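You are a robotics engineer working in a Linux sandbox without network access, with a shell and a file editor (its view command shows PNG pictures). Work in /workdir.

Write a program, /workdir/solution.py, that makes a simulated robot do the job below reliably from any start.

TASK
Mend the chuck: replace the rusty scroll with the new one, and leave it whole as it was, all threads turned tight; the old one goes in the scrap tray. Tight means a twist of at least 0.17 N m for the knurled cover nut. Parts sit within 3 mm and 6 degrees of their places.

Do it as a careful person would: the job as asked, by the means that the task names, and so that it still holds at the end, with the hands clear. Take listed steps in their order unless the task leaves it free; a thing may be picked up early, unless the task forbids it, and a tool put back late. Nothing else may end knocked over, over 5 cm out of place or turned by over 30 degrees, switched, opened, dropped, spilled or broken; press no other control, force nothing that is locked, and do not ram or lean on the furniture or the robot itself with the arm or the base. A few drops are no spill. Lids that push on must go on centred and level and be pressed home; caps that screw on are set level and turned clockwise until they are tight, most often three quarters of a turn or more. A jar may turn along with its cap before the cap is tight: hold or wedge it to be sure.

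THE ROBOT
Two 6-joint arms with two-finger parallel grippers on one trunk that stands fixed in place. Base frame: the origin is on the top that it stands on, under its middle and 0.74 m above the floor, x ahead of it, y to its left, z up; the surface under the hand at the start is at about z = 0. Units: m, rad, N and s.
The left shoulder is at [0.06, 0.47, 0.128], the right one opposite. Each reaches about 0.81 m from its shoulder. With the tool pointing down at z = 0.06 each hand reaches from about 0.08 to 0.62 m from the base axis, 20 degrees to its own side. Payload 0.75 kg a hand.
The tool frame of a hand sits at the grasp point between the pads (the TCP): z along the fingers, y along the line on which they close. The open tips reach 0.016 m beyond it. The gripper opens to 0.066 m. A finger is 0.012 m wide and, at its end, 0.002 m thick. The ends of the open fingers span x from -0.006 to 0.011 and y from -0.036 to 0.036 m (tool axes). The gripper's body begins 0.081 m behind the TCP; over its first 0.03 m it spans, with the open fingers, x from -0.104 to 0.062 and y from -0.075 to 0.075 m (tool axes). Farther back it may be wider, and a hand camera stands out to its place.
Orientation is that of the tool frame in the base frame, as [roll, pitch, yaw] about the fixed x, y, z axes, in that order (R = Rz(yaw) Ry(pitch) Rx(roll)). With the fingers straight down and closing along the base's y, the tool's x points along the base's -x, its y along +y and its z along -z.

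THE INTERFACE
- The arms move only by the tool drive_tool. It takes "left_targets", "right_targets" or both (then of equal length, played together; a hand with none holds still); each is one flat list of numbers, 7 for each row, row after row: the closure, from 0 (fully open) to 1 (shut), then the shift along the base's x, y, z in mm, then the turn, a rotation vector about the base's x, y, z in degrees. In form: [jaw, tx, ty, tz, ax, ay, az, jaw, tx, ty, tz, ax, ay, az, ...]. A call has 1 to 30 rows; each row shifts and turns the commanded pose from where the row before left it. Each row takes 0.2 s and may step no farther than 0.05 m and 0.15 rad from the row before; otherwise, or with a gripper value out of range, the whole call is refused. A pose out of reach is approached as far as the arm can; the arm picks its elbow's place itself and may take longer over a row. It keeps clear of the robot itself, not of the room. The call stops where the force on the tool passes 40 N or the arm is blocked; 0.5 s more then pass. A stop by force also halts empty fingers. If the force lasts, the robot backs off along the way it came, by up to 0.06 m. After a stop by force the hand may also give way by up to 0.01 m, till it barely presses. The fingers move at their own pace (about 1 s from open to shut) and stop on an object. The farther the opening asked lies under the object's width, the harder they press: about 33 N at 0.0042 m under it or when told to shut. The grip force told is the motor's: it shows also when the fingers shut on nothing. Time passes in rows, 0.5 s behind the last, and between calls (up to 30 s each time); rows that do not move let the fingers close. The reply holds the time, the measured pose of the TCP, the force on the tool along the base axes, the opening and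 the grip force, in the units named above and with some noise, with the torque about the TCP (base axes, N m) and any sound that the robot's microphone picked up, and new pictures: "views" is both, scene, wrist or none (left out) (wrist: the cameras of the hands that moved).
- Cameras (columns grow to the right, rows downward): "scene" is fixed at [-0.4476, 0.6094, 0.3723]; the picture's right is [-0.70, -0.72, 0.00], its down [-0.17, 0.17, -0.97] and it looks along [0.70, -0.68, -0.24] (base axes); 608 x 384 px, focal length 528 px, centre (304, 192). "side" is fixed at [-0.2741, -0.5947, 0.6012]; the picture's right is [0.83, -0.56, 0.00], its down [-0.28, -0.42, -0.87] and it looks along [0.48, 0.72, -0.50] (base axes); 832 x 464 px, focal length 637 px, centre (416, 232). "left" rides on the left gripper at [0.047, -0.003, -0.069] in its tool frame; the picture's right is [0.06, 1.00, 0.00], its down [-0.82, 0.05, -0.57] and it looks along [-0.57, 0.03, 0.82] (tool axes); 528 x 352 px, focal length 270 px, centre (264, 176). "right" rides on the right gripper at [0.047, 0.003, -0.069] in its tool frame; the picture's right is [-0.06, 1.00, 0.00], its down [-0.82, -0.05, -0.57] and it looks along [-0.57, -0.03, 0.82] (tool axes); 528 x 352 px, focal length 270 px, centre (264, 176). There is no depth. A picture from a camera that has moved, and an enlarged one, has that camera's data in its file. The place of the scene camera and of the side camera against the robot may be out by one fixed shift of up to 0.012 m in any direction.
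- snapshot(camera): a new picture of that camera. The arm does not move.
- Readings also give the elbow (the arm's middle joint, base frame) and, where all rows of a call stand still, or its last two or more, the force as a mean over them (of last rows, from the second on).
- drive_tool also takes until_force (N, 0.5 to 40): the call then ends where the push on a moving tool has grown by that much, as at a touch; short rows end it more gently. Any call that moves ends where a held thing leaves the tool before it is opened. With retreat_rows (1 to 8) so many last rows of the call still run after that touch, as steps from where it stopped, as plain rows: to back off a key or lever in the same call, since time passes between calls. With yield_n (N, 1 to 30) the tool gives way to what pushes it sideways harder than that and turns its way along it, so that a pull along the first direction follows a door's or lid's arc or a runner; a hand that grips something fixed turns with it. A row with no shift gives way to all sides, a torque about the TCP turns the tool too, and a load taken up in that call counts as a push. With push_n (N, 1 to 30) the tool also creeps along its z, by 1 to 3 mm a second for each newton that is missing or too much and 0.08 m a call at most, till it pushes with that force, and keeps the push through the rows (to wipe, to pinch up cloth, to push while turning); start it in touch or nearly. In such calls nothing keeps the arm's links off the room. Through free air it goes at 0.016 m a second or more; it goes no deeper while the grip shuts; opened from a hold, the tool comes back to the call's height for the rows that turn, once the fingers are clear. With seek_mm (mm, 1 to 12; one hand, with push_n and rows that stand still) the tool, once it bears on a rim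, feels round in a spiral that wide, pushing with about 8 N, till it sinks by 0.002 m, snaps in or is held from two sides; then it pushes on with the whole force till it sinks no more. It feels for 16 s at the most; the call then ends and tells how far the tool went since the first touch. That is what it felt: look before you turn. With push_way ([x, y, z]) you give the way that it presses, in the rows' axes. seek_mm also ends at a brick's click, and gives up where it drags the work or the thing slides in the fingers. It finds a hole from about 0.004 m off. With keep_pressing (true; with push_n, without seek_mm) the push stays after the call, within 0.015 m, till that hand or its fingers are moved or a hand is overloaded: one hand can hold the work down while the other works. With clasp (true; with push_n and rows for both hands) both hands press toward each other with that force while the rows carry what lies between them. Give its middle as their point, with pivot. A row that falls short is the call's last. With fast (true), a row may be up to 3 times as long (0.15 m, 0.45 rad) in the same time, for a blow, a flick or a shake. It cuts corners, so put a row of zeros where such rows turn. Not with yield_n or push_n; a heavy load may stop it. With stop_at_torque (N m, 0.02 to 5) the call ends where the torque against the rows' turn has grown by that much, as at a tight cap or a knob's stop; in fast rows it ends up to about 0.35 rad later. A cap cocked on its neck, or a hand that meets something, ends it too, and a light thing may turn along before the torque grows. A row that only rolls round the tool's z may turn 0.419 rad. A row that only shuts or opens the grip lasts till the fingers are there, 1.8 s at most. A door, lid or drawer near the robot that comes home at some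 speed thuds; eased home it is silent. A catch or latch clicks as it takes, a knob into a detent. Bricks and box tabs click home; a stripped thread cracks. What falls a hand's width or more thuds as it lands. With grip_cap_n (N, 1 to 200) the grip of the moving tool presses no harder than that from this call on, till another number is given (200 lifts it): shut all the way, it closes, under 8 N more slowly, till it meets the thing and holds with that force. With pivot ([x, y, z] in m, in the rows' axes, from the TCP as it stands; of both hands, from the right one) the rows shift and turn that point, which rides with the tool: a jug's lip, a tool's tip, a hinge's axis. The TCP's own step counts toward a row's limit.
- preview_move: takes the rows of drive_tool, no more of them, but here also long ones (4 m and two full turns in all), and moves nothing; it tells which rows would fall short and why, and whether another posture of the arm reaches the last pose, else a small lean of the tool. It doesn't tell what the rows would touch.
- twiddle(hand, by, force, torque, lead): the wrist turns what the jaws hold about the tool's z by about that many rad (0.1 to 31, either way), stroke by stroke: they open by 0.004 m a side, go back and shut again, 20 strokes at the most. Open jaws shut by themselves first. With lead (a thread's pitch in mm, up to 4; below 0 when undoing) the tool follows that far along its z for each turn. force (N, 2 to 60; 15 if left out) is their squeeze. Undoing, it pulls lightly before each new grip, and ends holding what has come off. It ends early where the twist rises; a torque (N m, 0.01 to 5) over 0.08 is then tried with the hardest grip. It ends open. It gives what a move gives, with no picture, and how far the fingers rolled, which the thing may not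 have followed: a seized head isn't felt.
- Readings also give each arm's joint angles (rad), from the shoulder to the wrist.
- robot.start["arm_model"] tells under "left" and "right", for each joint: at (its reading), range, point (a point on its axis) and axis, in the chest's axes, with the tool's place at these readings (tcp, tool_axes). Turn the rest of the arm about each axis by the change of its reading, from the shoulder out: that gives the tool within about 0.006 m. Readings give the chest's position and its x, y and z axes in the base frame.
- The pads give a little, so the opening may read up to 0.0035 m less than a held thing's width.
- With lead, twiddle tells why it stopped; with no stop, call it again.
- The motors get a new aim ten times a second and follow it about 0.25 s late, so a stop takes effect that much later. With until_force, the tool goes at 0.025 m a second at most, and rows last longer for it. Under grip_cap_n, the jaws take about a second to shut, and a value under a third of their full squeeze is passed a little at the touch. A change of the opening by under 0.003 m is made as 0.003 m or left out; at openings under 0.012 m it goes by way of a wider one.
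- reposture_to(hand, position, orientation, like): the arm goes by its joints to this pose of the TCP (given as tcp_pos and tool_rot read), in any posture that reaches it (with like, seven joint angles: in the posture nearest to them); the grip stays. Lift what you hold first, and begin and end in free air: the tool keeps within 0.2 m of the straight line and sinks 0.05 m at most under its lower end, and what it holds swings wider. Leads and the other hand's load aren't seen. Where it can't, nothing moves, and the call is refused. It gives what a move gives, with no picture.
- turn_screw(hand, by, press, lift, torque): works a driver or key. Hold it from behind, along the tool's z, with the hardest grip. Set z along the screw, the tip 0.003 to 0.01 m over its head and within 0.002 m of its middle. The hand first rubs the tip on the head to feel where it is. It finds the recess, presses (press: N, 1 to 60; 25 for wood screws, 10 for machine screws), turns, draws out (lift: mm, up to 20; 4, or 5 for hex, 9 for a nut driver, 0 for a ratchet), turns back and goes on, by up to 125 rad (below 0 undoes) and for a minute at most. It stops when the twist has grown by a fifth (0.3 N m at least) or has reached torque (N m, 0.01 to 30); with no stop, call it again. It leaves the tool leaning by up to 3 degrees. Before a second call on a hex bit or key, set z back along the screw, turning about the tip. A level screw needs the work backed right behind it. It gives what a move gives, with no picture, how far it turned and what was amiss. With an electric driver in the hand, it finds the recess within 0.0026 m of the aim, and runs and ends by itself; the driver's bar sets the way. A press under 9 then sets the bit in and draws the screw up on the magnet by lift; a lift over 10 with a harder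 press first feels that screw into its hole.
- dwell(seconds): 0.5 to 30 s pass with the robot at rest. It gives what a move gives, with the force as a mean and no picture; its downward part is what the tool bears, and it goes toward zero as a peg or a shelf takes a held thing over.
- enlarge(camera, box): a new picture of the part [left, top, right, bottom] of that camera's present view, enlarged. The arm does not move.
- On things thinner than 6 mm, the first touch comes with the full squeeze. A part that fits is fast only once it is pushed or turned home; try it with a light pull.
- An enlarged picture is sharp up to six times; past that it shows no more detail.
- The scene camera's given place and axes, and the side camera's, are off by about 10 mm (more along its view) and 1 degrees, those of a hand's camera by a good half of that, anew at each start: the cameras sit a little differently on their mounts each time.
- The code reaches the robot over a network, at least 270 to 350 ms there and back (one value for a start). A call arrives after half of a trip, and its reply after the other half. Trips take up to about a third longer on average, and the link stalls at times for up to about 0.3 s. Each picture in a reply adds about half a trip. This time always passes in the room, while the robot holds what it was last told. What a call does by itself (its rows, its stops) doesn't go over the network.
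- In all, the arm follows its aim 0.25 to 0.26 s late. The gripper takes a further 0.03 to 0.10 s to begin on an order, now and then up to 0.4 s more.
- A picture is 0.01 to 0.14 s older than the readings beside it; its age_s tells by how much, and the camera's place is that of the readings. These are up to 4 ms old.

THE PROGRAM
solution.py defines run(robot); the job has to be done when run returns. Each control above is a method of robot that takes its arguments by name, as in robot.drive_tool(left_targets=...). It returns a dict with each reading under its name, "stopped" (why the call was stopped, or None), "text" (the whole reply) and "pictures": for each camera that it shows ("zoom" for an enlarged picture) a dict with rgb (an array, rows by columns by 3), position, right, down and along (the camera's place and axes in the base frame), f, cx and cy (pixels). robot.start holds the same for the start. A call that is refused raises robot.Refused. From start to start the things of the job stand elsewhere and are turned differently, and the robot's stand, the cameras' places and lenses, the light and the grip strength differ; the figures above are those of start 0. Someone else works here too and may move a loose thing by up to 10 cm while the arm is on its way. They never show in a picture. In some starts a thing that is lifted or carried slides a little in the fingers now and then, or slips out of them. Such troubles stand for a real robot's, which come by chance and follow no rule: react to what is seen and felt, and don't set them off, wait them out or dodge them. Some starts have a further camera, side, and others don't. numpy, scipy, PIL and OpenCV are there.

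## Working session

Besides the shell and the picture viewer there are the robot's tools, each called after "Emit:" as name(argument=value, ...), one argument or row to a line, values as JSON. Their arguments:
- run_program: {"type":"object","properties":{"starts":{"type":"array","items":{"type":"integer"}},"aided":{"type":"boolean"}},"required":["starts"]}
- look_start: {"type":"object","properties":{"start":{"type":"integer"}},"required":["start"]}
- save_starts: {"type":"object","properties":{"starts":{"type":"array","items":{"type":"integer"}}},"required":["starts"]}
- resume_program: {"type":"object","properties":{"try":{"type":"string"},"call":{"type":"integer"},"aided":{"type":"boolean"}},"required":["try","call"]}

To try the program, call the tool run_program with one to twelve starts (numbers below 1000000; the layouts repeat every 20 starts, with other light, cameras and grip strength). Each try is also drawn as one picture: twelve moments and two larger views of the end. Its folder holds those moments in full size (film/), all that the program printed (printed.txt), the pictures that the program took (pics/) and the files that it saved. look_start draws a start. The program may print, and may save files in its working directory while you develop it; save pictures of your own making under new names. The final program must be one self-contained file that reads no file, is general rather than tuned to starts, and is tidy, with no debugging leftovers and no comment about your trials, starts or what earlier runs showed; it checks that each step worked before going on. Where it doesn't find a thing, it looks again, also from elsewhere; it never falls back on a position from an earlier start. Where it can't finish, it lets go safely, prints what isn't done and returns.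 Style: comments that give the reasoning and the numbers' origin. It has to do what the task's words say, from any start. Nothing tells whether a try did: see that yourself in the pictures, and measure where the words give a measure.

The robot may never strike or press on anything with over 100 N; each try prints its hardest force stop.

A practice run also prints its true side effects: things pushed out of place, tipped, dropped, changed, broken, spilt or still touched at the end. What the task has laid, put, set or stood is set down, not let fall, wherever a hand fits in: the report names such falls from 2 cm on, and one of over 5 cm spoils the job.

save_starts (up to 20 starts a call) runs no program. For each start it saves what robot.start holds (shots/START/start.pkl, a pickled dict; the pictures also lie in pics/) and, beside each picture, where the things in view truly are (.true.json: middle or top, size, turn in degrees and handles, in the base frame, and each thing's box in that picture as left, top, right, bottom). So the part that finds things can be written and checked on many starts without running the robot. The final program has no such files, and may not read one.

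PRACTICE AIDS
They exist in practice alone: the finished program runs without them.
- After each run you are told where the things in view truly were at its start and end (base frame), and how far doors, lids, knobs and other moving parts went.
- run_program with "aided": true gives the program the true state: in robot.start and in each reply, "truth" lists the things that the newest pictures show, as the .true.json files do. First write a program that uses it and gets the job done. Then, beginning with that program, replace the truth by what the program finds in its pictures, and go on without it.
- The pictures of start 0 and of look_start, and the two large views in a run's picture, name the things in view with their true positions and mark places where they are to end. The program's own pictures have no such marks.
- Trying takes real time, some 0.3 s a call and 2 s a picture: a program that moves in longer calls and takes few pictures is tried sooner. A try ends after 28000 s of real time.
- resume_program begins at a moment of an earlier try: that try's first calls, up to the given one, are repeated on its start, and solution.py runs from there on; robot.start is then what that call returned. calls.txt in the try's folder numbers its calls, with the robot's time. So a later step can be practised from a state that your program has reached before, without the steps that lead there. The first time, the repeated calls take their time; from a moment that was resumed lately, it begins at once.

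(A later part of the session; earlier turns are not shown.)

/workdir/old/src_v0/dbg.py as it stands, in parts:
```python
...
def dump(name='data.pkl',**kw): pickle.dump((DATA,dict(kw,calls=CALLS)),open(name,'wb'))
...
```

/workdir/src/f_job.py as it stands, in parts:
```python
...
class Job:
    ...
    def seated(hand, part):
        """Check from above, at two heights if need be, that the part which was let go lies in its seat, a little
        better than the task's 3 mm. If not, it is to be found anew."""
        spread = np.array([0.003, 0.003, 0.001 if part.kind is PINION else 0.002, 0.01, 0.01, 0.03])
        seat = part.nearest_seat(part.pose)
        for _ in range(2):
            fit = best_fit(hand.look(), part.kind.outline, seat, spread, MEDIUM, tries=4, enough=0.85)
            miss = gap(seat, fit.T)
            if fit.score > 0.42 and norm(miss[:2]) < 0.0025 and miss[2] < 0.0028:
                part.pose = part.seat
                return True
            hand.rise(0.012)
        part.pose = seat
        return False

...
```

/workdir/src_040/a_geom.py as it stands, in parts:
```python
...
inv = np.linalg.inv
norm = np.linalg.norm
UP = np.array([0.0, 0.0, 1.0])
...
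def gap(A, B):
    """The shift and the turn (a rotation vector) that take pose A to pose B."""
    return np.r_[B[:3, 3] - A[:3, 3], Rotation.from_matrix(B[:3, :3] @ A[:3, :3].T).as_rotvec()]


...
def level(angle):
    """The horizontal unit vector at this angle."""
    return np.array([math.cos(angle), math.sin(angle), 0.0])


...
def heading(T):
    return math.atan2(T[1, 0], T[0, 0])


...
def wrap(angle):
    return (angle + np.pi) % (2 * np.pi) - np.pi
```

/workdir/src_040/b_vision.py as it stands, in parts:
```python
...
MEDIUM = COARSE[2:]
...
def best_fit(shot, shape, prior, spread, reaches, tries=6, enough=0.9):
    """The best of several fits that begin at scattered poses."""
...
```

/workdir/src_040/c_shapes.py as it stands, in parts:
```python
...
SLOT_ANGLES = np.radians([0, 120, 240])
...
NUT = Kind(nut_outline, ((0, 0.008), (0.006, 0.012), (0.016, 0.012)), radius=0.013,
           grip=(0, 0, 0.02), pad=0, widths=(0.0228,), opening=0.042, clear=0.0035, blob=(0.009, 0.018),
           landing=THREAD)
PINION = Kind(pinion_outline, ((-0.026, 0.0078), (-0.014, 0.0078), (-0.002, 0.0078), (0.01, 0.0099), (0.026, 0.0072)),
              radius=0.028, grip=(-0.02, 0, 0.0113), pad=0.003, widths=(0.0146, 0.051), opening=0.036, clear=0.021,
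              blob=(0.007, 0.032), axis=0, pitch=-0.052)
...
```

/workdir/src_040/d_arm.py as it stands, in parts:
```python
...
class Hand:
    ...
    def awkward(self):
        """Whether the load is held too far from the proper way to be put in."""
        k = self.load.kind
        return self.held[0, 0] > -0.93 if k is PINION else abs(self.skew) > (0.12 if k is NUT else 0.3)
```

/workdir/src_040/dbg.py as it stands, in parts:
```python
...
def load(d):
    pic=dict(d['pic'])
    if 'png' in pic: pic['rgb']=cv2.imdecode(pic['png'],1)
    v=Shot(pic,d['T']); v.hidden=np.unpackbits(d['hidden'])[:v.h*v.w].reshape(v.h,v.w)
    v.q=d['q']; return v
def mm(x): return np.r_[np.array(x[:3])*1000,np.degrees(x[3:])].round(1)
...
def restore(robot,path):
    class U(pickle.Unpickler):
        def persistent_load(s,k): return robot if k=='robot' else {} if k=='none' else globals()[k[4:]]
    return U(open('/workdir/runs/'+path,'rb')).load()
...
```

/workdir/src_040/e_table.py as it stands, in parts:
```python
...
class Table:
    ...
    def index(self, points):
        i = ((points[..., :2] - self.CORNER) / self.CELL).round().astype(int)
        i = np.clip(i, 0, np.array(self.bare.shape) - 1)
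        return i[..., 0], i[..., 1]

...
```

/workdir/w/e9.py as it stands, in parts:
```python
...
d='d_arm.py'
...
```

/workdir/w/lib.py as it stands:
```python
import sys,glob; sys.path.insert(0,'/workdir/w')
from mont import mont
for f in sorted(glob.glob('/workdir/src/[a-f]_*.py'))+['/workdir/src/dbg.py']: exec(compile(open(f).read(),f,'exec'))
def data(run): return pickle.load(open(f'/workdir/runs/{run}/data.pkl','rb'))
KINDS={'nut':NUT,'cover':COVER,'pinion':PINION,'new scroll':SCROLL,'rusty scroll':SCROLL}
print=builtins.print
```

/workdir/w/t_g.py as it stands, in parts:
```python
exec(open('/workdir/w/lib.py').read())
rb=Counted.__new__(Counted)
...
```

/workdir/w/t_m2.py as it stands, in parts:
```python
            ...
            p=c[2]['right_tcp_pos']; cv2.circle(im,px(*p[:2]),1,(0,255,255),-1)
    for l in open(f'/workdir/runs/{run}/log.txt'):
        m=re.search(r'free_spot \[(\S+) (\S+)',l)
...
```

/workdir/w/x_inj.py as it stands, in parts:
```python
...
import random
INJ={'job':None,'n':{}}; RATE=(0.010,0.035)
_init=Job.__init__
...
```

View /workdir/w/m311.png

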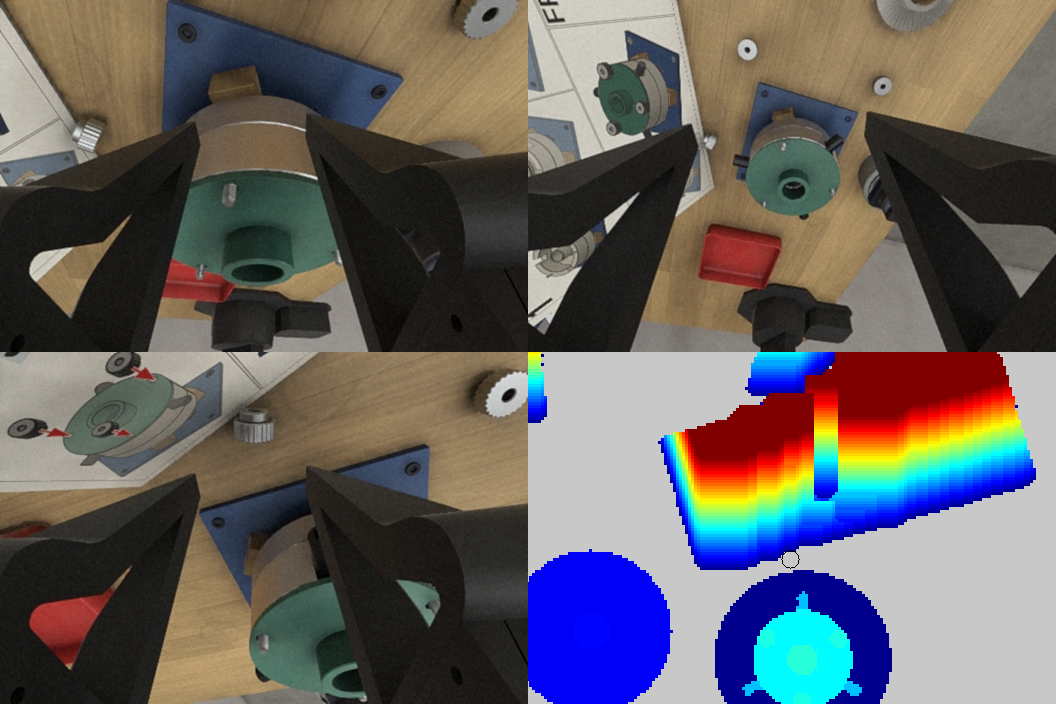

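```bash
cd /workdir; cat > w/t_seat.py <<'E'
exec(open('/workdir/w/lib.py').read())
import re
from multiprocessing import Pool
def one(run):
    run=run.split('/')[-1]; D,x=data(run); n,i,job=restore(None,run+'/cp_12.pkl'); out=[]
    log=open(f'/workdir/runs/{run}/log.txt').read()
    cov=[t for d in D[:6] for t in d['truth'] if 'cover' in t['name'] and 'nut' not in t['name']][0]['centre']
    for m in re.finditer(r'seated (\w+) pinion (\w+) pic(\d+)',log):
        part=job.pinions[['first','second','third'].index(m[1])]; d=D[int(m[3])]; v=load(d); seat=part.seat
        spread=np.array([0.003,0.003,0.001,0.01,0.01,0.03])
        f=best_fit(v,PINION.outline,seat,spread,MEDIUM,tries=4,enough=0.85); a=gap(seat,f.T)[:3]@seat[:3,:3]*1000
        c=best_fit(v,open_chuck,job.chuck,np.array([0.002]*3+[0.01]*3),MEDIUM,tries=4,enough=0.85)
        s2=c.T@inv(job.chuck)@seat
        g=best_fit(v,PINION.outline,s2,spread,MEDIUM,tries=4,enough=0.85); b=gap(s2,g.T)[:3]@s2[:3,:3]*1000
        spread[2]=0.0002
        h=best_fit(v,PINION.outline,s2,spread,MEDIUM,tries=4,enough=0.85); e=gap(s2,h.T)[:3]@s2[:3,:3]*1000
        tr=[t for t in d['truth'] if 'pinion' in t['name']]
        C=np.round(np.array(cov)*[1,1,0]/0.01)*0.01; k=job.pinions.index(part); ang=SLOT_ANGLES[k]; ang=[a for a in SLOT_ANGLES if abs(wrap(a+np.pi-heading(seat)))<0.5][0]
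        P=C+0.056*level(ang)+UP*0.077; t=min(tr,key=lambda t:norm(t['centre']-P)); t=-(np.array(t['centre'])-P)@level(ang)*1000
        out.append((run[-3:],m[1],t,*a,f.score,c.score,c.points,*b,g.score,*e,h.score,*(gap(seat,s2)[:3]@seat[:3,:3]*1000)))
    return out
runs=sorted(glob.glob('/workdir/runs/04[02]_*'))
R=[r for o in Pool(6).map(one,runs) for r in o]; pickle.dump(R,open('/tmp/seat.pkl','wb'))
A=np.array([r[2:] for r in R]); np.set_printoptions(precision=2)
print('n',len(A),'true inward mean/sd',A[:,0].mean().round(2),A[:,0].std().round(2))
for n,i in (('now',1),('rel',7),('rel ztight',11)): e=A[:,i]-A[:,0]; print(n,'err mean %.2f sd %.2f min %.2f max %.2f'%(e.mean(),e.std(),e.min(),e.max()),'y,z mean',A[:,i+1:i+3].mean(0),'sd',A[:,i+1:i+3].std(0),'score',np.percentile(A[:,i+3],[0,10,50]))
print('chuck score',np.percentile(A[:,5],[0,10,50]),'pts',np.percentile(A[:,6],[0,50]),'shift mean',A[:,-3:].mean(0),'sd',A[:,-3:].std(0))
for r in sorted(R,key=lambda r:-max(r[2],r[3],r[9]))[:10]: print(r[0],r[1],np.array(r[2:]).round(1))
E
python3 w/t_seat.py; grep -h -B1 'seated .* pinion' runs/04[02]_*/log.txt | grep release | python3 -c "
import sys,re,numpy as np
R=[[np.array(x.split(),float) for x in re.findall(r'\[([^\]]*)\]',l)] for l in sys.stdin]
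for k,n in ((1,'relax'),(2,'open')): print(n,np.sort([np.linalg.norm(r[k][:2]) for r in R]).round(1)[-12:])
"
```

```text
n 72 true inward mean/sd -0.82 0.58
now err mean 0.54 sd 0.53 min -0.54 max 2.18 y,z mean [ 0.03 -0.97] sd [0.64 0.4 ] score [0.42 0.56 0.66]
rel err mean -0.05 sd 0.76 min -1.77 max 1.32 y,z mean [ 0.02 -0.35] sd [0.57 0.57] score [0.49 0.56 0.67]
rel ztight err mean -0.19 sd 0.59 min -1.70 max 0.96 y,z mean [ 0.02 -0.02] sd [0.58 0.04] score [0.46 0.53 0.63]
chuck score [0.7  0.79 0.85] pts [176. 184.] shift mean [ 0.83 -0.02 -1.17] sd [0.8  0.56 0.99]
307 first [  2.    1.6  -1.7  -0.4   0.7   0.7 190.    0.2  -0.8   0.2   0.7   0.3  -0.8   0.    0.7   1.5  -0.9  -1. ]
310 second [  1.8   1.6   0.1  -0.9   0.7   0.8 187.    1.4  -0.3  -0.7   0.7   1.1  -0.3  -0.1   0.6   0.3   0.4  -0.3]
315 third [  0.4   1.5   0.7  -0.9   0.7   0.9 182.    1.1   0.2  -0.9   0.7   0.7   0.1  -0.    0.6   0.4   0.5  -0.1]
307 third [ -0.9   1.2  -0.6  -1.6   0.6   0.7 184.    0.4   0.6  -1.1   0.6   0.    0.5  -0.1   0.5   1.   -1.1  -0.8]
306 third [ -1.3   0.9   0.4  -0.7   0.7   0.9 179.   -0.5  -0.7  -0.6   0.7  -0.8  -0.7  -0.1   0.7   1.4   1.1  -0.1]
206 third [ -0.4   0.8  -0.2  -1.    0.6   0.9 190.   -0.2  -0.6  -0.7   0.7  -0.4  -0.6  -0.    0.6   1.1   0.4  -0.5]
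314 third [ -0.4   0.8   0.3  -1.1   0.7   0.9 185.   -0.2  -0.5  -0.5   0.7  -0.4  -0.5  -0.1   0.6   1.2   0.8  -0.8]
312 third [ -0.9   0.5   0.6  -1.    0.6   0.9 187.   -0.2   0.6  -0.6   0.6  -0.6   0.6  -0.1   0.6   0.9   0.   -0.7]
209 third [ -0.4   0.5  -0.1  -0.7   0.7   0.9 187.   -0.2  -0.6  -0.4   0.7  -0.4  -0.6  -0.    0.6   0.8   0.6  -0.4]
201 third [ -0.4   0.4   0.3  -1.2   0.5   0.8 177.   -0.2  -0.2  -0.7   0.5  -0.5  -0.1  -0.    0.5   0.9   0.5  -0.8]
relax [0.2 0.2 0.2 0.2 0.2 0.2 0.3 0.3 0.9 1.  1.2 2. ]
open [1.3 1.4 1.5 1.5 1.6 1.6 1.7 1.7 1.9 1.9 2.3 2.5]
```

```bash
cd /workdir; python3 - <<'E'
p='src/f_job.py'; s=open(p).read()
old='''        """Check from above, at two heights if need be, that the part which was let go lies in its seat, a little
        better than the task's 3 mm. If not, it is to be found anew."""
'''
new='''        """Check from above, at two heights if need be, that the part which was let go lies in its seat, a little
        better than the task's 3 mm; if not, it is to be found anew. Only a pinion has room to be that far off, along
        its shaft and inward, so that bound leaves twice the fit's error of 0.6 mm to spare."""
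'''
assert old in s; s=s.replace(old,new)
old='''            if fit.score > 0.42 and norm(miss[:2]) < 0.0025 and miss[2] < 0.0028:
'''
new='''            inward = miss[:3] @ seat[:3, 0] * (part.kind is PINION)
            if fit.score > 0.42 and norm(miss[:2]) < 0.0025 and miss[2] < 0.0028 and inward < 0.0018:
'''
assert old in s; s=s.replace(old,new); open(p,'w').write(s)
p='src/d_arm.py'; s=open(p).read()
old='''        """Whether the load is held too far from the proper way to be put in."""
        k = self.load.kind
        return self.held[0, 0] > -0.93 if k is PINION else abs(self.skew) > (0.12 if k is NUT else 0.3)
'''
new='''        """Whether the load is held too far from the proper way to be put in. With a pinion held 4 mm too near its
        head, the fingers would come down on the chuck's rim."""
        k = self.load.kind
        if k is PINION:
            return self.held[0, 0] > -0.93 or self.held[0, 3] > k.grip[0] + k.pad + 0.004
        return abs(self.skew) > (0.12 if k is NUT else 0.3)
'''
assert old in s; s=s.replace(old,new); open(p,'w').write(s)
E
grep -h -B4 'enter' runs/0{39,40,42}_*/log.txt | grep measure_held | python3 -c "
import sys,re,numpy as np
X=[float(re.search(r'rel \[ *(-?[\d.]+)',l)[1]) for l in sys.stdin]; X=np.sort([x for x in X if x<-8]); print(len(X),X[:4],X[-14:])"
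sed -i 's/RATE=(0.010,0.035)/RATE=(0.006,0.018)/' w/x_inj.py; ./mk.sh w/x_inj.py
```

```text
220 [-18.9 -18.9 -18.8 -18.8] [-15.1 -15.1 -15.1 -15.  -14.4 -14.4 -14.3 -14.3 -13.8 -13.8 -11.8 -11.8
 -11.8 -11.7]
```

Emit:
run_program(
  starts=[400,401,402,403,404,405,406,407,408,412,415,417],
  aided=true,
)

```text
start 400: the program ran to its end; ended at 1733 s after 1037 calls; force stops 0; side effects: none; picture: runs/043_start400/film.png
truly, at the start (base frame, m): new scroll middle [0.262, -0.244, 0.016], turned 164.0 degrees; green back cover middle [0.17, 0.0, 0.1], turned -90.0 degrees; bevel pinion middle [0.226, 0.0, 0.077], turned 89.0 degrees; bevel pinion middle [0.142, 0.049, 0.077], turned -150.0 degrees; bevel pinion middle [0.142, -0.049, 0.077], turned 151.0 degrees; knurled cover nut middle [0.198, -0.048, 0.1], turned -90.0 degrees; knurled cover nut middle [0.198, 0.048, 0.1], turned -90.0 degrees; knurled cover nut middle [0.114, 0.0, 0.1], turned -90.0 degrees; scrap top [0.2, 0.28, 0.004], turned -90.0 degrees; leaflet middle [0.44, -0.061, 0.133], turned -91.0 degrees; scrap tray middle [0.2, 0.28, 0.016], turned -90.0 degrees
truly, at the end (base frame, m): new scroll middle [0.17, 0.0, 0.071], turned -28.0 degrees; green back cover middle [0.169, -0.001, 0.1], turned -90.0 degrees; bevel pinion middle [0.227, 0.0, 0.077], turned 90.0 degrees; bevel pinion middle [0.142, 0.05, 0.077], turned -150.0 degrees; bevel pinion middle [0.142, -0.05, 0.077], turned 150.0 degrees; knurled cover nut middle [0.214, -0.147, 0.008], turned 67.0 degrees; knurled cover nut middle [0.204, 0.033, 0.1], turned -84.0 degrees; knurled cover nut middle [0.087, -0.133, 0.008], turned 65.0 degrees; rusty scroll middle [0.203, 0.282, 0.02],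 turned -69.0 degrees; scrap top [0.2, 0.28, 0.004], turned -90.0 degrees; scrap tray middle [0.2, 0.28, 0.016], turned -90.0 degrees; box of nitrile gloves middle [0.53, 0.48, 0.033], turned -85.0 degrees; lid middle [0.55, -0.56, 0.153], turned -90.0 degrees; penetrating oil can middle [0.55, -0.56, 0.081], turned -90.0 degrees; leaflet middle [0.44, -0.061, 0.133], turned -91.0 degrees
The first nut slipped out of the fingers; looking for it.
The second nut slipped out of the fingers; looking for it.
The new scroll slipped out of the fingers; looking for it.
The new scroll slipped out of the fingers; looking for it.
The cover slipped out of the fingers; looking for it.
The first nut slipped out of the fingers; looking for it.
GIVEUP in 15 screw on and tighten the first nut : the right arm is held up on its way

start 401: the program ran to its end; ended at 1575 s after 993 calls; force stops 0; side effects: none; picture: runs/043_start401/film.png
truly, at the start (base frame, m): new scroll middle [0.202, -0.231, 0.016], turned -36.0 degrees; green back cover middle [0.17, 0.0, 0.1], turned -90.0 degrees; bevel pinion middle [0.226, 0.0, 0.077], turned 89.0 degrees; bevel pinion middle [0.142, 0.049, 0.077], turned -150.0 degrees; bevel pinion middle [0.142, -0.049, 0.077], turned 151.0 degrees; knurled cover nut middle [0.198, -0.048, 0.1], turned -90.0 degrees; knurled cover nut middle [0.198, 0.048, 0.1], turned -90.0 degrees; knurled cover nut middle [0.114, 0.0, 0.1], turned -90.0 degrees; scrap top [0.2, 0.28, 0.004], turned -90.0 degrees; leaflet middle [0.476, 0.022, 0.133], turned -77.0 degrees; scrap tray middle [0.2, 0.28, 0.016], turned -90.0 degrees
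truly, at the end (base frame, m): new scroll middle [0.17, 0.0, 0.071], turned 23.0 degrees; green back cover middle [0.169, 0.001, 0.1], turned -90.0 degrees; bevel pinion middle [0.227, 0.001, 0.077], turned 90.0 degrees; bevel pinion middle [0.142, 0.048, 0.077], turned -150.0 degrees; bevel pinion middle [0.142, -0.05, 0.077], turned -30.0 degrees; knurled cover nut middle [0.253, -0.13, 0.008], turned 93.0 degrees; knurled cover nut middle [0.301, -0.081, 0.008], turned 119.0 degrees; knurled cover nut middle [0.085, -0.138, 0.008], turned 106.0 degrees; rusty scroll middle [0.205, 0.283, 0.02], turned 56.0 degrees; scrap top [0.2, 0.29, 0.004], turned -90.0 degrees; scrap tray middle [0.2, 0.29, 0.016], turned -90.0 degrees; leaflet middle [0.476, 0.022, 0.133], turned -77.0 degrees; box of nitrile gloves middle [0.53, 0.48, 0.033], turned -85.0 degrees
The rusty scroll slipped out of the fingers; looking for it.
The first pinion slipped out of the fingers; looking for it.
The first pinion slipped out of the fingers; looking for it.
The third pinion slipped out of the fingers; looking for it.
CRASH in 14 fit the cover Traceback (most recent call last):
  File "solution.py", line 1777, in run
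    step()
    ~~~~^^
  File "solution.py", line 1280, in carry
    elif deliver(hand, part):
         ~~~~~~~^^^^^^^^^^^^
  File "solution.py", line 1534, in insert
    self.release(hand)
    ~~~~~~~~~~~~^^^^^^
  File "solution.py", line 1758, in rel
    T=h.tool; st=h.strain.copy(); n=len(CALLS); f1(j,h); P=[np.array(c[2][h.side+'_tcp_pos']) for c in CALLS[n-1:n+4]]
                                                                     ~~~~^^^^^^^^^^^^^^^^^^^
KeyError: 'right_tcp_pos'

start 402: the program ran to its end; ended at 2616 s after 1561 calls; force stops 0; side effects: none; picture: runs/043_start402/film.png
truly, at the start (base frame, m): new scroll middle [0.183, -0.228, 0.016], turned 120.0 degrees; green back cover middle [0.17, 0.0, 0.1], turned -90.0 degrees; bevel pinion middle [0.226, 0.0, 0.077], turned 89.0 degrees; bevel pinion middle [0.142, 0.049, 0.077], turned -150.0 degrees; bevel pinion middle [0.142, -0.049, 0.077], turned 151.0 degrees; knurled cover nut middle [0.198, -0.048, 0.1], turned -90.0 degrees; knurled cover nut middle [0.198, 0.048, 0.1], turned -90.0 degrees; knurled cover nut middle [0.114, 0.0, 0.1], turned -90.0 degrees; scrap top [0.2, 0.28, 0.004], turned -90.0 degrees; leaflet middle [0.413, -0.043, 0.133], turned -99.0 degrees; scrap tray middle [0.2, 0.28, 0.016], turned -90.0 degrees
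truly, at the end (base frame, m): new scroll middle [0.17, 0.0, 0.071], turned 174.0 degrees; green back cover middle [0.171, 0.001, 0.1], turned -90.0 degrees; bevel pinion middle [0.227, 0.0, 0.077], turned 90.0 degrees; bevel pinion middle [0.142, 0.048, 0.077], turned -150.0 degrees; bevel pinion middle [0.142, -0.049, 0.077], turned 150.0 degrees; knurled cover nut middle [0.198, -0.048, 0.1], turned 79.0 degrees; knurled cover nut middle [0.198, 0.048, 0.1], turned -149.0 degrees; knurled cover nut middle [0.114, 0.0, 0.1], turned -85.0 degrees; rusty scroll middle [0.204, 0.281, 0.02], turned -68.0 degrees; scrap top [0.201, 0.28, 0.004], turned -90.0 degrees; scrap tray middle [0.201, 0.28, 0.016], turned -90.0 degrees; lid middle [0.55, -0.56, 0.153], turned -90.0 degrees; box of nitrile gloves middle [0.53, 0.48, 0.033], turned -85.0 degrees; penetrating oil can middle [0.55, -0.56, 0.081], turned -90.0 degrees; leaflet middle [0.413, -0.043, 0.133], turned -99.0 degrees
The cover slipped out of the fingers; looking for it.
The second pinion slipped out of the fingers; looking for it.
DONE 2151s real, 64 cpu

start 403: the program ran to its end; ended at 2204 s after 1331 calls; force stops 0; side effects: none; picture: runs/043_start403/film.png
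truly, at the start (base frame, m): new scroll middle [0.22, -0.183, 0.016], turned -11.0 degrees; green back cover middle [0.17, 0.0, 0.1], turned -90.0 degrees; bevel pinion middle [0.226, 0.0, 0.077], turned 89.0 degrees; bevel pinion middle [0.142, 0.049, 0.077], turned -150.0 degrees; bevel pinion middle [0.142, -0.049, 0.077], turned 151.0 degrees; knurled cover nut middle [0.198, -0.048, 0.1], turned -90.0 degrees; knurled cover nut middle [0.198, 0.048, 0.1], turned -90.0 degrees; knurled cover nut middle [0.114, 0.0, 0.1], turned -90.0 degrees; scrap top [0.2, 0.28, 0.004], turned -90.0 degrees; leaflet middle [0.428, 0.113, 0.133], turned -95.0 degrees; scrap tray middle [0.2, 0.28, 0.016], turned -90.0 degrees
truly, at the end (base frame, m): new scroll middle [0.17, 0.0, 0.071], turned 45.0 degrees; green back cover middle [0.17, 0.001, 0.1], turned -90.0 degrees; bevel pinion middle [0.227, 0.0, 0.077], turned 90.0 degrees; bevel pinion middle [0.142, 0.047, 0.077], turned -151.0 degrees; bevel pinion middle [0.141, -0.049, 0.077], turned 150.0 degrees; knurled cover nut middle [0.198, -0.048, 0.1], turned -33.0 degrees; knurled cover nut middle [0.198, 0.048, 0.1], turned 79.0 degrees; knurled cover nut middle [0.114, 0.0, 0.1], turned 118.0 degrees; rusty scroll middle [0.202, 0.286, 0.02], turned -65.0 degrees; scrap top [0.2, 0.28, 0.004], turned -90.0 degrees; scrap tray middle [0.2, 0.28, 0.016], turned -90.0 degrees; leaflet middle [0.428, 0.113, 0.133], turned -95.0 degrees; box of nitrile gloves middle [0.53, 0.48, 0.033], turned -85.0 degrees; penetrating oil can middle [0.55, -0.56, 0.081], turned -90.0 degrees
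The third nut slipped out of the fingers; looking for it.
The cover slipped out of the fingers; looking for it.
The first pinion slipped out of the fingers; looking for it.
The second pinion slipped out of the fingers; looking for it.
The first nut slipped out of the fingers; looking for it.
DONE 1790s real, 49 cpu

start 404: the program ran to its end; ended at 2053 s after 1249 calls; force stops 0; side effects: none; picture: runs/043_start404/film.png
truly, at the start (base frame, m): new scroll middle [0.233, -0.188, 0.016], turned 141.0 degrees; green back cover middle [0.17, -0.05, 0.1], turned -90.0 degrees; bevel pinion middle [0.226, -0.05, 0.077], turned 89.0 degrees; bevel pinion middle [0.142, -0.001, 0.077], turned -150.0 degrees; bevel pinion middle [0.142, -0.099, 0.077], turned 151.0 degrees; knurled cover nut middle [0.198, -0.098, 0.1], turned -90.0 degrees; knurled cover nut middle [0.198, -0.002, 0.1], turned -90.0 degrees; knurled cover nut middle [0.114, -0.05, 0.1], turned -90.0 degrees; scrap top [0.2, 0.23, 0.004], turned -90.0 degrees; leaflet middle [0.459, -0.068, 0.133], turned -80.0 degrees; scrap tray middle [0.2, 0.23, 0.016], turned -90.0 degrees
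truly, at the end (base frame, m): new scroll middle [0.17, -0.05, 0.071], turned -163.0 degrees; green back cover middle [0.171, -0.05, 0.1], turned -90.0 degrees; bevel pinion middle [0.227, -0.05, 0.077], turned 90.0 degrees; bevel pinion middle [0.142, -0.001, 0.077], turned -151.0 degrees; bevel pinion middle [0.142, -0.099, 0.077], turned 150.0 degrees; knurled cover nut middle [0.198, -0.098, 0.1], turned -89.0 degrees; knurled cover nut middle [0.198, -0.002, 0.1], turned 175.0 degrees; knurled cover nut middle [0.115, -0.05, 0.1], turned -87.0 degrees; rusty scroll middle [0.206, 0.231, 0.02], turned -66.0 degrees; scrap top [0.2, 0.23, 0.004], turned -90.0 degrees; scrap tray middle [0.2, 0.23, 0.016], turned -90.0 degrees; box of nitrile gloves middle [0.53, 0.43, 0.033], turned -85.0 degrees; lid middle [0.55, -0.61, 0.153], turned -90.0 degrees; leaflet middle [0.459, -0.068, 0.133], turned -80.0 degrees; penetrating oil can middle [0.55, -0.61, 0.081], turned -90.0 degrees
The second pinion slipped out of the fingers; looking for it.
DONE 1784s real, 48 cpu

start 405: the program ran to its end; ended at 2457 s after 1448 calls; force stops 0; side effects: none; picture: runs/043_start405/film.png
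truly, at the start (base frame, m): new scroll middle [0.256, -0.43, 0.016], turned -180.0 degrees; green back cover middle [0.17, -0.1, 0.1], turned -90.0 degrees; bevel pinion middle [0.226, -0.1, 0.077], turned 89.0 degrees; bevel pinion middle [0.142, -0.051, 0.077], turned -150.0 degrees; bevel pinion middle [0.142, -0.149, 0.077], turned 151.0 degrees; knurled cover nut middle [0.198, -0.148, 0.1], turned -90.0 degrees; knurled cover nut middle [0.198, -0.052, 0.1], turned -90.0 degrees; knurled cover nut middle [0.115, -0.1, 0.1], turned -90.0 degrees; scrap top [0.2, 0.18, 0.004], turned -90.0 degrees; lid middle [0.55, -0.66, 0.153], turned -90.0 degrees; box of nitrile gloves middle [0.53, 0.38, 0.033], turned -85.0 degrees; leaflet middle [0.449, -0.125, 0.133], turned -87.0 degrees; penetrating oil can middle [0.55, -0.66, 0.081], turned -90.0 degrees; scrap tray middle [0.2, 0.18, 0.016], turned -90.0 degrees
truly, at the end (base frame, m): new scroll middle [0.17, -0.1, 0.071], turned -117.0 degrees; green back cover middle [0.17, -0.099, 0.1], turned -90.0 degrees; bevel pinion middle [0.227, -0.099, 0.077], turned -89.0 degrees; bevel pinion middle [0.142, -0.05, 0.077], turned -150.0 degrees; bevel pinion middle [0.142, -0.149, 0.077], turned 150.0 degrees; knurled cover nut middle [0.198, -0.148, 0.1], turned -18.0 degrees; knurled cover nut middle [0.198, -0.052, 0.1], turned -141.0 degrees; knurled cover nut middle [0.115, -0.1, 0.1], turned 82.0 degrees; rusty scroll middle [0.208, 0.181, 0.02], turned -73.0 degrees; scrap top [0.2, 0.179, 0.004], turned -90.0 degrees; scrap tray middle [0.2, 0.179, 0.016], turned -90.0 degrees; leaflet middle [0.449, -0.125, 0.133], turned -87.0 degrees; box of nitrile gloves middle [0.53, 0.38, 0.033], turned -85.0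 degrees; lid middle [0.55, -0.66, 0.153], turned -90.0 degrees
The third nut slipped out of the fingers; looking for it.
The cover slipped out of the fingers; looking for it.
The first nut slipped out of the fingers; looking for it.
The first nut slipped out of the fingers; looking for it.
DONE 2009s real, 100 cpu

start 406: the program ran to its end; ended at 1860 s after 1001 calls; force stops 0; side effects: none; picture: runs/043_start406/film.png
truly, at the start (base frame, m): new scroll middle [0.197, -0.258, 0.016], turned -77.0 degrees; green back cover middle [0.17, -0.05, 0.1], turned -90.0 degrees; bevel pinion middle [0.226, -0.05, 0.077], turned 89.0 degrees; bevel pinion middle [0.142, -0.001, 0.077], turned -150.0 degrees; bevel pinion middle [0.142, -0.099, 0.077], turned 151.0 degrees; knurled cover nut middle [0.198, -0.098, 0.1], turned -90.0 degrees; knurled cover nut middle [0.198, -0.002, 0.1], turned -90.0 degrees; knurled cover nut middle [0.115, -0.05, 0.1], turned -90.0 degrees; scrap top [0.2, 0.23, 0.004], turned -90.0 degrees; leaflet middle [0.457, -0.157, 0.133], turned -109.0 degrees; scrap tray middle [0.2, 0.23, 0.016], turned -90.0 degrees
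truly, at the end (base frame, m): new scroll middle [0.17, -0.05, 0.071], turned -19.0 degrees; green back cover middle [0.17, -0.05, 0.1], turned -90.0 degrees; bevel pinion middle [0.227, -0.05, 0.077], turned 90.0 degrees; bevel pinion middle [0.142, 0.0, 0.077], turned -150.0 degrees; bevel pinion middle [0.141, -0.099, 0.077], turned 150.0 degrees; knurled cover nut middle [0.125, -0.2, 0.008], turned -45.0 degrees; knurled cover nut middle [0.206, -0.026, 0.1], turned 106.0 degrees; knurled cover nut middle [0.046, -0.16, 0.008], turned 17.0 degrees; rusty scroll middle [0.207, 0.233, 0.02], turned -54.0 degrees; scrap top [0.2, 0.23, 0.004], turned -90.0 degrees; scrap tray middle [0.2, 0.23, 0.016], turned -90.0 degrees; box of nitrile gloves middle [0.53, 0.43, 0.033], turned -85.0 degrees; leaflet middle [0.457, -0.157, 0.133], turned -109.0 degrees; lid middle [0.55, -0.61, 0.153], turned -90.0 degrees; penetrating oil can middle [0.55, -0.61, 0.081], turned -90.0 degrees
The first nut slipped out of the fingers; looking for it.
The rusty scroll slipped out of the fingers; looking for it.
The first nut slipped out of the fingers; looking for it.
GIVEUP in 15 screw on and tighten the first nut : the first nut is not in sight

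start 407: the program ran to its end; ended at 1118 s after 675 calls; force stops 0; side effects: none; picture: runs/043_start407/film.png
truly, at the start (base frame, m): new scroll middle [0.142, -0.202, 0.016], turned 15.0 degrees; green back cover middle [0.17, 0.0, 0.1], turned -90.0 degrees; bevel pinion middle [0.226, 0.0, 0.077], turned 89.0 degrees; bevel pinion middle [0.142, 0.049, 0.077], turned -150.0 degrees; bevel pinion middle [0.142, -0.049, 0.077], turned 151.0 degrees; knurled cover nut middle [0.198, -0.048, 0.1], turned -90.0 degrees; knurled cover nut middle [0.198, 0.048, 0.1], turned -90.0 degrees; knurled cover nut middle [0.114, 0.0, 0.1], turned -90.0 degrees; scrap top [0.2, 0.28, 0.004], turned -90.0 degrees; leaflet middle [0.42, -0.051, 0.133], turned -93.0 degrees; scrap tray middle [0.2, 0.28, 0.016], turned -90.0 degrees; box of nitrile gloves middle [0.53, 0.48, 0.033], turned -85.0 degrees
truly, at the end (base frame, m): new scroll middle [0.17, 0.0, 0.071], turned 37.0 degrees; green back cover middle [0.237, -0.305, 0.012], turned -137.0 degrees; bevel pinion middle [0.032, -0.211, 0.009], turned -139.0 degrees; bevel pinion middle [0.342, -0.364, 0.009], turned -116.0 degrees; bevel pinion middle [0.26, -0.417, 0.009], turned -97.0 degrees; knurled cover nut middle [0.268, -0.169, 0.008], turned -14.0 degrees; knurled cover nut middle [0.221, -0.143, 0.008], turned 64.0 degrees; knurled cover nut middle [0.036, -0.142, 0.008], turned -48.0 degrees; rusty scroll middle [0.205, 0.283, 0.02], turned -66.0 degrees; scrap top [0.2, 0.28, 0.004], turned -90.0 degrees; leaflet middle [0.42, -0.051, 0.133], turned -93.0 degrees; scrap tray middle [0.2, 0.28, 0.016], turned -90.0 degrees; box of nitrile gloves middle [0.53, 0.48,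 0.033], turned -85.0 degrees
The new scroll slipped out of the fingers; looking for it.
CRASH in 10 fit the new scroll Traceback (most recent call last):
  File "solution.py", line 1777, in run
    step()
    ~~~~^^
  File "solution.py", line 1280, in carry
    elif deliver(hand, part):
         ~~~~~~~^^^^^^^^^^^^
  File "solution.py", line 1534, in insert
    self.release(hand)
    ~~~~~~~~~~~~^^^^^^
  File "solution.py", line 1758, in rel
    T=h.tool; st=h.strain.copy(); n=len(CALLS); f1(j,h); P=[np.array(c[2][h.side+'_tcp_pos']) for c in CALLS[n-1:n+4]]
                                                                     ~~~~^^^^^^^^^^^^^^^^^^^
KeyError: 'right_tcp_pos'

start 408: the program ran to its end; ended at 2213 s after 1343 calls; force stops 0; side effects: none; picture: runs/043_start408/film.png
truly, at the start (base frame, m): new scroll middle [0.258, -0.315, 0.016], turned -37.0 degrees; green back cover middle [0.17, -0.05, 0.1], turned -90.0 degrees; bevel pinion middle [0.226, -0.05, 0.077], turned 89.0 degrees; bevel pinion middle [0.142, -0.001, 0.077], turned -150.0 degrees; bevel pinion middle [0.142, -0.099, 0.077], turned 151.0 degrees; knurled cover nut middle [0.198, -0.098, 0.1], turned -90.0 degrees; knurled cover nut middle [0.198, -0.002, 0.1], turned -90.0 degrees; knurled cover nut middle [0.114, -0.05, 0.1], turned -90.0 degrees; scrap top [0.2, 0.23, 0.004], turned -90.0 degrees; leaflet middle [0.46, 0.001, 0.133], turned -82.0 degrees; scrap tray middle [0.2, 0.23, 0.016], turned -90.0 degrees; box of nitrile gloves middle [0.53, 0.43, 0.033], turned -85.0 degrees
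truly, at the end (base frame, m): new scroll middle [0.17, -0.05, 0.071], turned 160.0 degrees; green back cover middle [0.171, -0.05, 0.1], turned -90.0 degrees; bevel pinion middle [0.227, -0.051, 0.077], turned -90.0 degrees; bevel pinion middle [0.142, -0.001, 0.077], turned 29.0 degrees; bevel pinion middle [0.142, -0.099, 0.077], turned 150.0 degrees; knurled cover nut middle [0.198, -0.098, 0.1], turned -109.0 degrees; knurled cover nut middle [0.198, -0.002, 0.1], turned -92.0 degrees; knurled cover nut middle [0.114, -0.05, 0.1], turned 91.0 degrees; rusty scroll middle [0.203, 0.23, 0.02], turned -69.0 degrees; scrap top [0.2, 0.23, 0.004], turned -90.0 degrees; scrap tray middle [0.2, 0.23, 0.016], turned -90.0 degrees; box of nitrile gloves middle [0.53, 0.43, 0.033], turned -85.0 degrees; lid middle [0.55, -0.61, 0.153], turned -90.0 degrees
The second nut slipped out of the fingers; looking for it.
The first pinion slipped out of the fingers; looking for it.
The second pinion slipped out of the fingers; looking for it.
The third pinion slipped out of the fingers; looking for it.
DONE 1878s real, 66 cpu

start 412: the program ran to its end; ended at 2044 s after 1248 calls; force stops 0; side effects: none; picture: runs/043_start412/film.png
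truly, at the start (base frame, m): new scroll middle [0.16, -0.34, 0.016], turned 170.0 degrees; green back cover middle [0.12, -0.1, 0.1], turned -90.0 degrees; bevel pinion middle [0.176, -0.1, 0.077], turned 89.0 degrees; bevel pinion middle [0.092, -0.051, 0.077], turned -150.0 degrees; bevel pinion middle [0.092, -0.149, 0.077], turned 151.0 degrees; knurled cover nut middle [0.148, -0.148, 0.1], turned -90.0 degrees; knurled cover nut middle [0.148, -0.052, 0.1], turned -90.0 degrees; knurled cover nut middle [0.065, -0.1, 0.1], turned -90.0 degrees; scrap top [0.15, 0.18, 0.004], turned -90.0 degrees; box of nitrile gloves middle [0.48, 0.38, 0.033], turned -85.0 degrees; leaflet middle [0.351, -0.187, 0.133], turned -95.0 degrees; lid middle [0.5, -0.66, 0.153], turned -90.0 degrees; penetrating oil can middle [0.5, -0.66, 0.081], turned -90.0 degrees
truly, at the end (base frame, m): new scroll middle [0.12, -0.1, 0.071], turned -142.0 degrees; green back cover middle [0.119, -0.1, 0.1], turned -90.0 degrees; bevel pinion middle [0.177, -0.1, 0.077], turned 90.0 degrees; bevel pinion middle [0.091, -0.051, 0.077], turned 30.0 degrees; bevel pinion middle [0.091, -0.149, 0.077], turned 150.0 degrees; knurled cover nut middle [0.148, -0.148, 0.1], turned 113.0 degrees; knurled cover nut middle [0.148, -0.052, 0.1], turned -82.0 degrees; knurled cover nut middle [0.065, -0.1, 0.1], turned 57.0 degrees; rusty scroll middle [0.157, 0.182, 0.02], turned -82.0 degrees; scrap top [0.15, 0.18, 0.004], turned -90.0 degrees; leaflet middle [0.351, -0.187, 0.133], turned -95.0 degrees; box of nitrile gloves middle [0.48, 0.38, 0.033], turned -85.0 degrees; scrap tray middle [0.15, 0.18, 0.016], turned -90.0 degrees; lid middle [0.5, -0.66, 0.153], turned -90.0 degrees; penetrating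 oil can middle [0.5, -0.66, 0.081], turned -90.0 degrees
The first nut slipped out of the fingers; looking for it.
The second pinion slipped out of the fingers; looking for it.
The rusty scroll slipped out of the fingers; looking for it.
DONE 1752s real, 67 cpu

start 415: the program ran to its end; ended at 2084 s after 995 calls; force stops 0; side effects: none; picture: runs/043_start415/film.png
truly, at the start (base frame, m): new scroll middle [0.244, -0.27, 0.016], turned 144.0 degrees; green back cover middle [0.17, -0.1, 0.1], turned -90.0 degrees; bevel pinion middle [0.226, -0.1, 0.077], turned 89.0 degrees; bevel pinion middle [0.142, -0.051, 0.077], turned -150.0 degrees; bevel pinion middle [0.142, -0.149, 0.077], turned 151.0 degrees; knurled cover nut middle [0.198, -0.148, 0.1], turned -90.0 degrees; knurled cover nut middle [0.198, -0.052, 0.1], turned -90.0 degrees; knurled cover nut middle [0.115, -0.1, 0.1], turned -90.0 degrees; scrap top [0.2, 0.18, 0.004], turned -90.0 degrees; leaflet middle [0.434, -0.15, 0.133], turned -89.0 degrees; box of nitrile gloves middle [0.53, 0.38, 0.033], turned -85.0 degrees; scrap tray middle [0.2, 0.18, 0.016], turned -90.0 degrees
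truly, at the end (base frame, m): new scroll middle [0.17, -0.1, 0.071], turned -170.0 degrees; green back cover middle [0.171, -0.099, 0.1], turned -90.0 degrees; bevel pinion middle [0.227, -0.1, 0.077], turned 90.0 degrees; bevel pinion middle [0.142, -0.051, 0.077], turned -151.0 degrees; bevel pinion middle [0.142, -0.149, 0.077], turned 150.0 degrees; knurled cover nut middle [0.295, -0.343, 0.008], turned -120.0 degrees; knurled cover nut middle [0.118, -0.088, 0.105], turned 47.0 degrees; knurled cover nut middle [0.246, -0.365, 0.008], turned -129.0 degrees; rusty scroll middle [0.204, 0.181, 0.02], turned -76.0 degrees; scrap top [0.2, 0.179, 0.004], turned -90.0 degrees; scrap tray middle [0.2, 0.179, 0.016], turned -90.0 degrees; box of nitrile gloves middle [0.53, 0.38, 0.033], turned -85.0 degrees; leaflet middle [0.445, -0.151, 0.133], turned -90.0 degrees; lid middle [0.55, -0.66, 0.153], turned -90.0 degrees
The third pinion slipped out of the fingers; looking for it.
The first nut slipped out of the fingers; looking for it.
GIVEUP in 15 screw on and tighten the first nut : the first nut is not in sight

start 417: the program ran to its end; ended at 2174 s after 1278 calls; force stops 0; side effects: none; picture: runs/043_start417/film.png
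truly, at the start (base frame, m): new scroll middle [0.094, -0.259, 0.016], turned 82.0 degrees; green back cover middle [0.17, -0.1, 0.1], turned -90.0 degrees; bevel pinion middle [0.226, -0.1, 0.077], turned 89.0 degrees; bevel pinion middle [0.142, -0.051, 0.077], turned -150.0 degrees; bevel pinion middle [0.142, -0.149, 0.077], turned 151.0 degrees; knurled cover nut middle [0.198, -0.148, 0.1], turned -90.0 degrees; knurled cover nut middle [0.198, -0.052, 0.1], turned -90.0 degrees; knurled cover nut middle [0.114, -0.1, 0.1], turned -90.0 degrees; scrap top [0.2, 0.18, 0.004], turned -90.0 degrees; leaflet middle [0.447, -0.114, 0.133], turned -93.0 degrees; box of nitrile gloves middle [0.53, 0.38, 0.033], turned -85.0 degrees; scrap tray middle [0.2, 0.18, 0.016], turned -90.0 degrees
truly, at the end (base frame, m): new scroll middle [0.17, -0.1, 0.071], turned 135.0 degrees; green back cover middle [0.17, -0.099, 0.1], turned -90.0 degrees; bevel pinion middle [0.227, -0.1, 0.077], turned 90.0 degrees; bevel pinion middle [0.142, -0.05, 0.077], turned -150.0 degrees; bevel pinion middle [0.142, -0.149, 0.077], turned -30.0 degrees; knurled cover nut middle [0.198, -0.148, 0.1], turned 161.0 degrees; knurled cover nut middle [0.198, -0.052, 0.1], turned -2.0 degrees; knurled cover nut middle [0.114, -0.1, 0.1], turned 134.0 degrees; rusty scroll middle [0.207, 0.177, 0.02], turned -77.0 degrees; scrap top [0.201, 0.178, 0.004], turned -90.0 degrees; scrap tray middle [0.201, 0.178, 0.016], turned -90.0 degrees; leaflet middle [0.447, -0.114, 0.133], turned -93.0 degrees; box of nitrile gloves middle [0.53, 0.38, 0.033], turned -85.0 degrees; lid middle [0.55, -0.66, 0.153], turned -90.0 degrees
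The first nut slipped out of the fingers; looking for it.
The rusty scroll slipped out of the fingers; looking for it.
The third pinion slipped out of the fingers; looking for it.
DONE 1877s real, 50 cpu
```

```bash
cd /workdir; python3 - <<'E'
p='src/dbg.py'; s=open(p).read()
s=s.replace("T=h.tool; st=h.strain.copy(); n=len(CALLS); f1(j,h); P=[np.array(c[2][h.side+'_tcp_pos']) for c in CALLS[n-1:n+4]]","T=h.tool; st=h.strain.copy(); n=len(CALLS); f1(j,h); P=[np.array(c[2][h.side+'_tcp_pos']) for c in CALLS[n-4:n+4] if c[0]=='drive_tool'][-5:]")
open(p,'w').write(s)
E
for r in 400 406 415; do echo "--- $r"; sed -n '/== 15 /,$p' runs/043_start$r/log.txt | cut -c1-175 | head -24; done
```

```text
--- 400
 1571 #980  == 15 screw on and tighten the first nut cp call 980
 1577 #983   inspect first nut ok pic80 s0.74/104 [278.4 -134.8 -2.4 y20 t0.1] true [ 276 -133    8] y49 t0 d[-0.2 -0.3 -2.4]
 1594 #997    measure_held pic81 s0.63/75 rel [ 0.6 -0.  18.6] -2.1 [278.7 -134.2 22.7 y20 t1.8] true [ 277 -132   32] y49 t1
 1594 #997    INJECT first nut at r49 seat15 fall33
 1608 #1001  The first nut slipped out of the fingers; looking for it.
 1629 #1009   inspect first nut ok pic83 s0.73/104 [198.0 28.7 88.9 y-117 t0.2] true [204  34 100] y-84 t0 d[  1.5  -1.5 -12.6]
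 1650 #1018   descend FAIL e[-0.4  0.6 12.7  1.2 -0.3  0.4] F[-1.6 -6.1 14. ]
 1650 #1018  pick FAIL w0.0425 g0
 1683 #1027   inspect first nut FAIL pic85 s0.59/162 [198.0 28.7 88.9 y-117 t0.2] true [204  33 100] y-84 t0 d
 1693 #1030   inspect first nut FAIL pic86 s0.69/59 [469.5 372.5 6.5 y115 t56.3] true [204  33 100] y-84 t0 d
 1727 #1035  GIVEUP in 15 screw on and tighten the first nut : the right arm is held up on its way
--- 406
 1372 #876  == 15 screw on and tighten the first nut cp call 876
 1378 #879   inspect first nut ok pic67 s0.62/104 [239.3 -186.1 -0.4 y-32 t0.2] true [ 254 -191    8] y-60 t0 d[-0.5 -0.1 -0.4]
 1395 #894    measure_held pic68 s0.76/74 rel [ 1.6  0.  18.4] 1.1 [239.4 -186.0 23.1 y-32 t1.4] true [ 254 -191   31] y-60 t0
 1395 #894    INJECT first nut at r46 seat18 fall37
 1408 #898  The first nut slipped out of the fingers; looking for it.
 1439 #909   inspect first nut FAIL pic71 s0.39/118 [183.8 -16.4 101.5 y131 t0.0] true [206 -26 100] y106 t0 d
 1457 #915   inspect first nut FAIL pic73 s0.62/104 [185.2 -21.7 92.0 y-0 t0.2] true [206 -26 100] y106 t0 d
 1486 #921    STOP stopped in row 30 (right hand): the arm was blocked; the commanded pose is now the measured one
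 1494 #924   inspect first nut FAIL pic75 s0.41/142 [306.4 -243.0 6.4 y-16 t55.1] true [ 125 -200    8] y-45 t0 d
 1517 #927   inspect first nut FAIL pic76 s0.43/157 [320.3 -192.6 6.5 y-14 t55.4] true [ 125 -200    8] y-45 t0 d
 1532 #930   inspect first nut FAIL pic77 s0.53/104 [187.8 -24.2 92.0 y0 t0.0] true [206 -26 100] y106 t0 d
 1566 #939   inspect first nut FAIL pic80 s0.46/127 [116.5 -108.9 11.8 y145 t90.2] true [  46 -160    8] y17 t0 d
 1582 #943   inspect first nut FAIL pic81 s0.46/149 [313.9 -239.7 6.4 y-17 t55.2] true [ 125 -200    8] y-45 t0 d
 1604 #947   inspect first nut FAIL pic82 s0.56/104 [188.6 -21.6 92.0 y0 t0.3] true [206 -26 100] y106 t0 d
 1632 #954   inspect first nut FAIL pic84 s0.34/160 [202.9 63.1 6.5 y-127 t55.9] true [206 -26 100] y106 t0 d
 1657 #958   inspect first nut FAIL pic85 s0.54/63 [187.7 -19.4 92.0 y0 t0.3] true [206 -26 100] y106 t0 d
 1684 #965   inspect first nut FAIL pic87 s0.44/153 [308.2 -233.9 6.7 y-18 t57.4] true [ 125 -200    8] y-45 t0 d
 1704 #968   inspect first nut FAIL pic88 s0.53/104 [188.1 -20.7 92.1 y0 t0.7] true [206 -26 100] y106 t0 d
 1761 #980   inspect first nut FAIL pic91 s0.32/71 [405.6 -36.3 11.7 y156 t89.0] true [206 -26 100] y106 t0 d
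 1791 #988   inspect first nut FAIL pic93 s0.66/160 [151.1 63.8 6.5 y-44 t56.1] true [206 -26 100] y106 t0 d
 1824 #995   inspect first nut FAIL pic95 s0.56/104 [196.5 -22.1 103.8 y-10 t90.0] true [206 -26 100] y106 t0 d
 1846 #999  GIVEUP in 15 screw on and tighten the first nut : the first nut is not in sight
--- 415
 1406 #833  == 15 screw on and tighten the first nut cp call 833
 1413 #836   inspect first nut ok pic63 s0.74/104 [32.5 -191.1 -0.8 y9 t0.0] true [  43 -190    8] y29 t0 d[ 0.8  0.2 -0.8]
 1426 #848    measure_held pic64 s0.65/75 rel [ 0.6 -0.  18.8] -1.7 [32.5 -191.1 23.0 y9 t1.6] true [  43 -190   31] y29 t0
 1426 #848    INJECT first nut at r16 seat66 fall40
 1437 #851  The first nut slipped out of the fingers; looking for it.
 1448 #856   inspect first nut FAIL pic65 s0.52/69 [135.3 -93.1 101.5 y101 t0.0] true [118 -88 105] y47 t153 d
 1477 #862   inspect first nut FAIL pic67 s0.55/127 [110.7 -88.5 98.5 y174 t56.0] true [118 -88 105] y47 t153 d
 1494 #865   inspect first nut FAIL pic68 s0.86/44 [441.2 150.0 11.8 y-133 t90.1] true [118 -88 105] y47 t153 d
 1528 #871   inspect first nut FAIL pic70 s0.65/31 [226.6 -122.1 11.7 y3 t88.9] true [118 -88 105] y47 t153 d
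 1552 #875   inspect first nut FAIL pic71 s0.60/104 [106.9 -82.5 92.1 y0 t0.6] true [118 -88 105] y47 t153 d
 1601 #885   inspect first nut FAIL pic74 s0.50/145 [323.8 -266.5 6.4 y5 t55.2] true [ 295 -343    8] y-120 t0 d
 1658 #896   inspect first nut ok pic77 s0.62/160 [315.4 -130.8 10.2 y179 t102.8] true [ 295 -343    8] y-120 t0 d[-3.3 -2.  -1.7]
 1668 #903  pick FAIL w0.0000 g23
 1675 #908   inspect first nut FAIL pic78 s0.59/160 [315.4 -130.8 10.2 y179 t102.8] true [ 295 -343    8] y-120 t0 d
 1719 #919   inspect first nut FAIL pic81 s0.42/128 [-24.0 -74.2 6.5 y44 t56.1] true [118 -88 105] y47 t153 d
 1737 #923   inspect first nut FAIL pic82 s0.30/133 [32.7 -379.4 11.8 y-170 t90.0] true [ 246 -365    8] y-129 t0 d
 1737 #923   inspect first nut FAIL pic82 s0.69/124 [458.7 173.8 11.9 y-8 t90.6] true [118 -88 105] y47 t153 d
 1777 #930   inspect first nut FAIL pic84 s0.53/166 [102.5 -83.8 92.0 y0 t0.2] true [118 -88 105] y47 t153 d
 1827 #940   inspect first nut FAIL pic87 s0.52/162 [213.6 -7.8 11.8 y-65 t90.0] true [118 -88 105] y47 t153 d
 1864 #948   inspect first nut FAIL pic89 s0.59/66 [-24.5 64.9 6.5 y-28 t56.3] true [118 -88 105] y47 t153 d
 1896 #955   inspect first nut FAIL pic91 s0.54/90 [106.3 -79.7 103.7 y-83 t89.6] true [118 -88 105] y47 t153 d
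 1927 #962   inspect first nut FAIL pic93 s0.46/141 [335.5 -125.5 6.5 y-10 t56.5] true [ 295 -343    8] y-120 t0 d
 1942 #965   inspect first nut FAIL pic94 s0.47/164 [333.8 -307.2 6.5 y3 t55.8] true [ 295 -343    8] y-120 t0 d
 2001 #976   inspect first nut FAIL pic97 s0.64/96 [113.8 -95.3 103.9 y26 t90.5] true [118 -88 105] y47 t153 d
```

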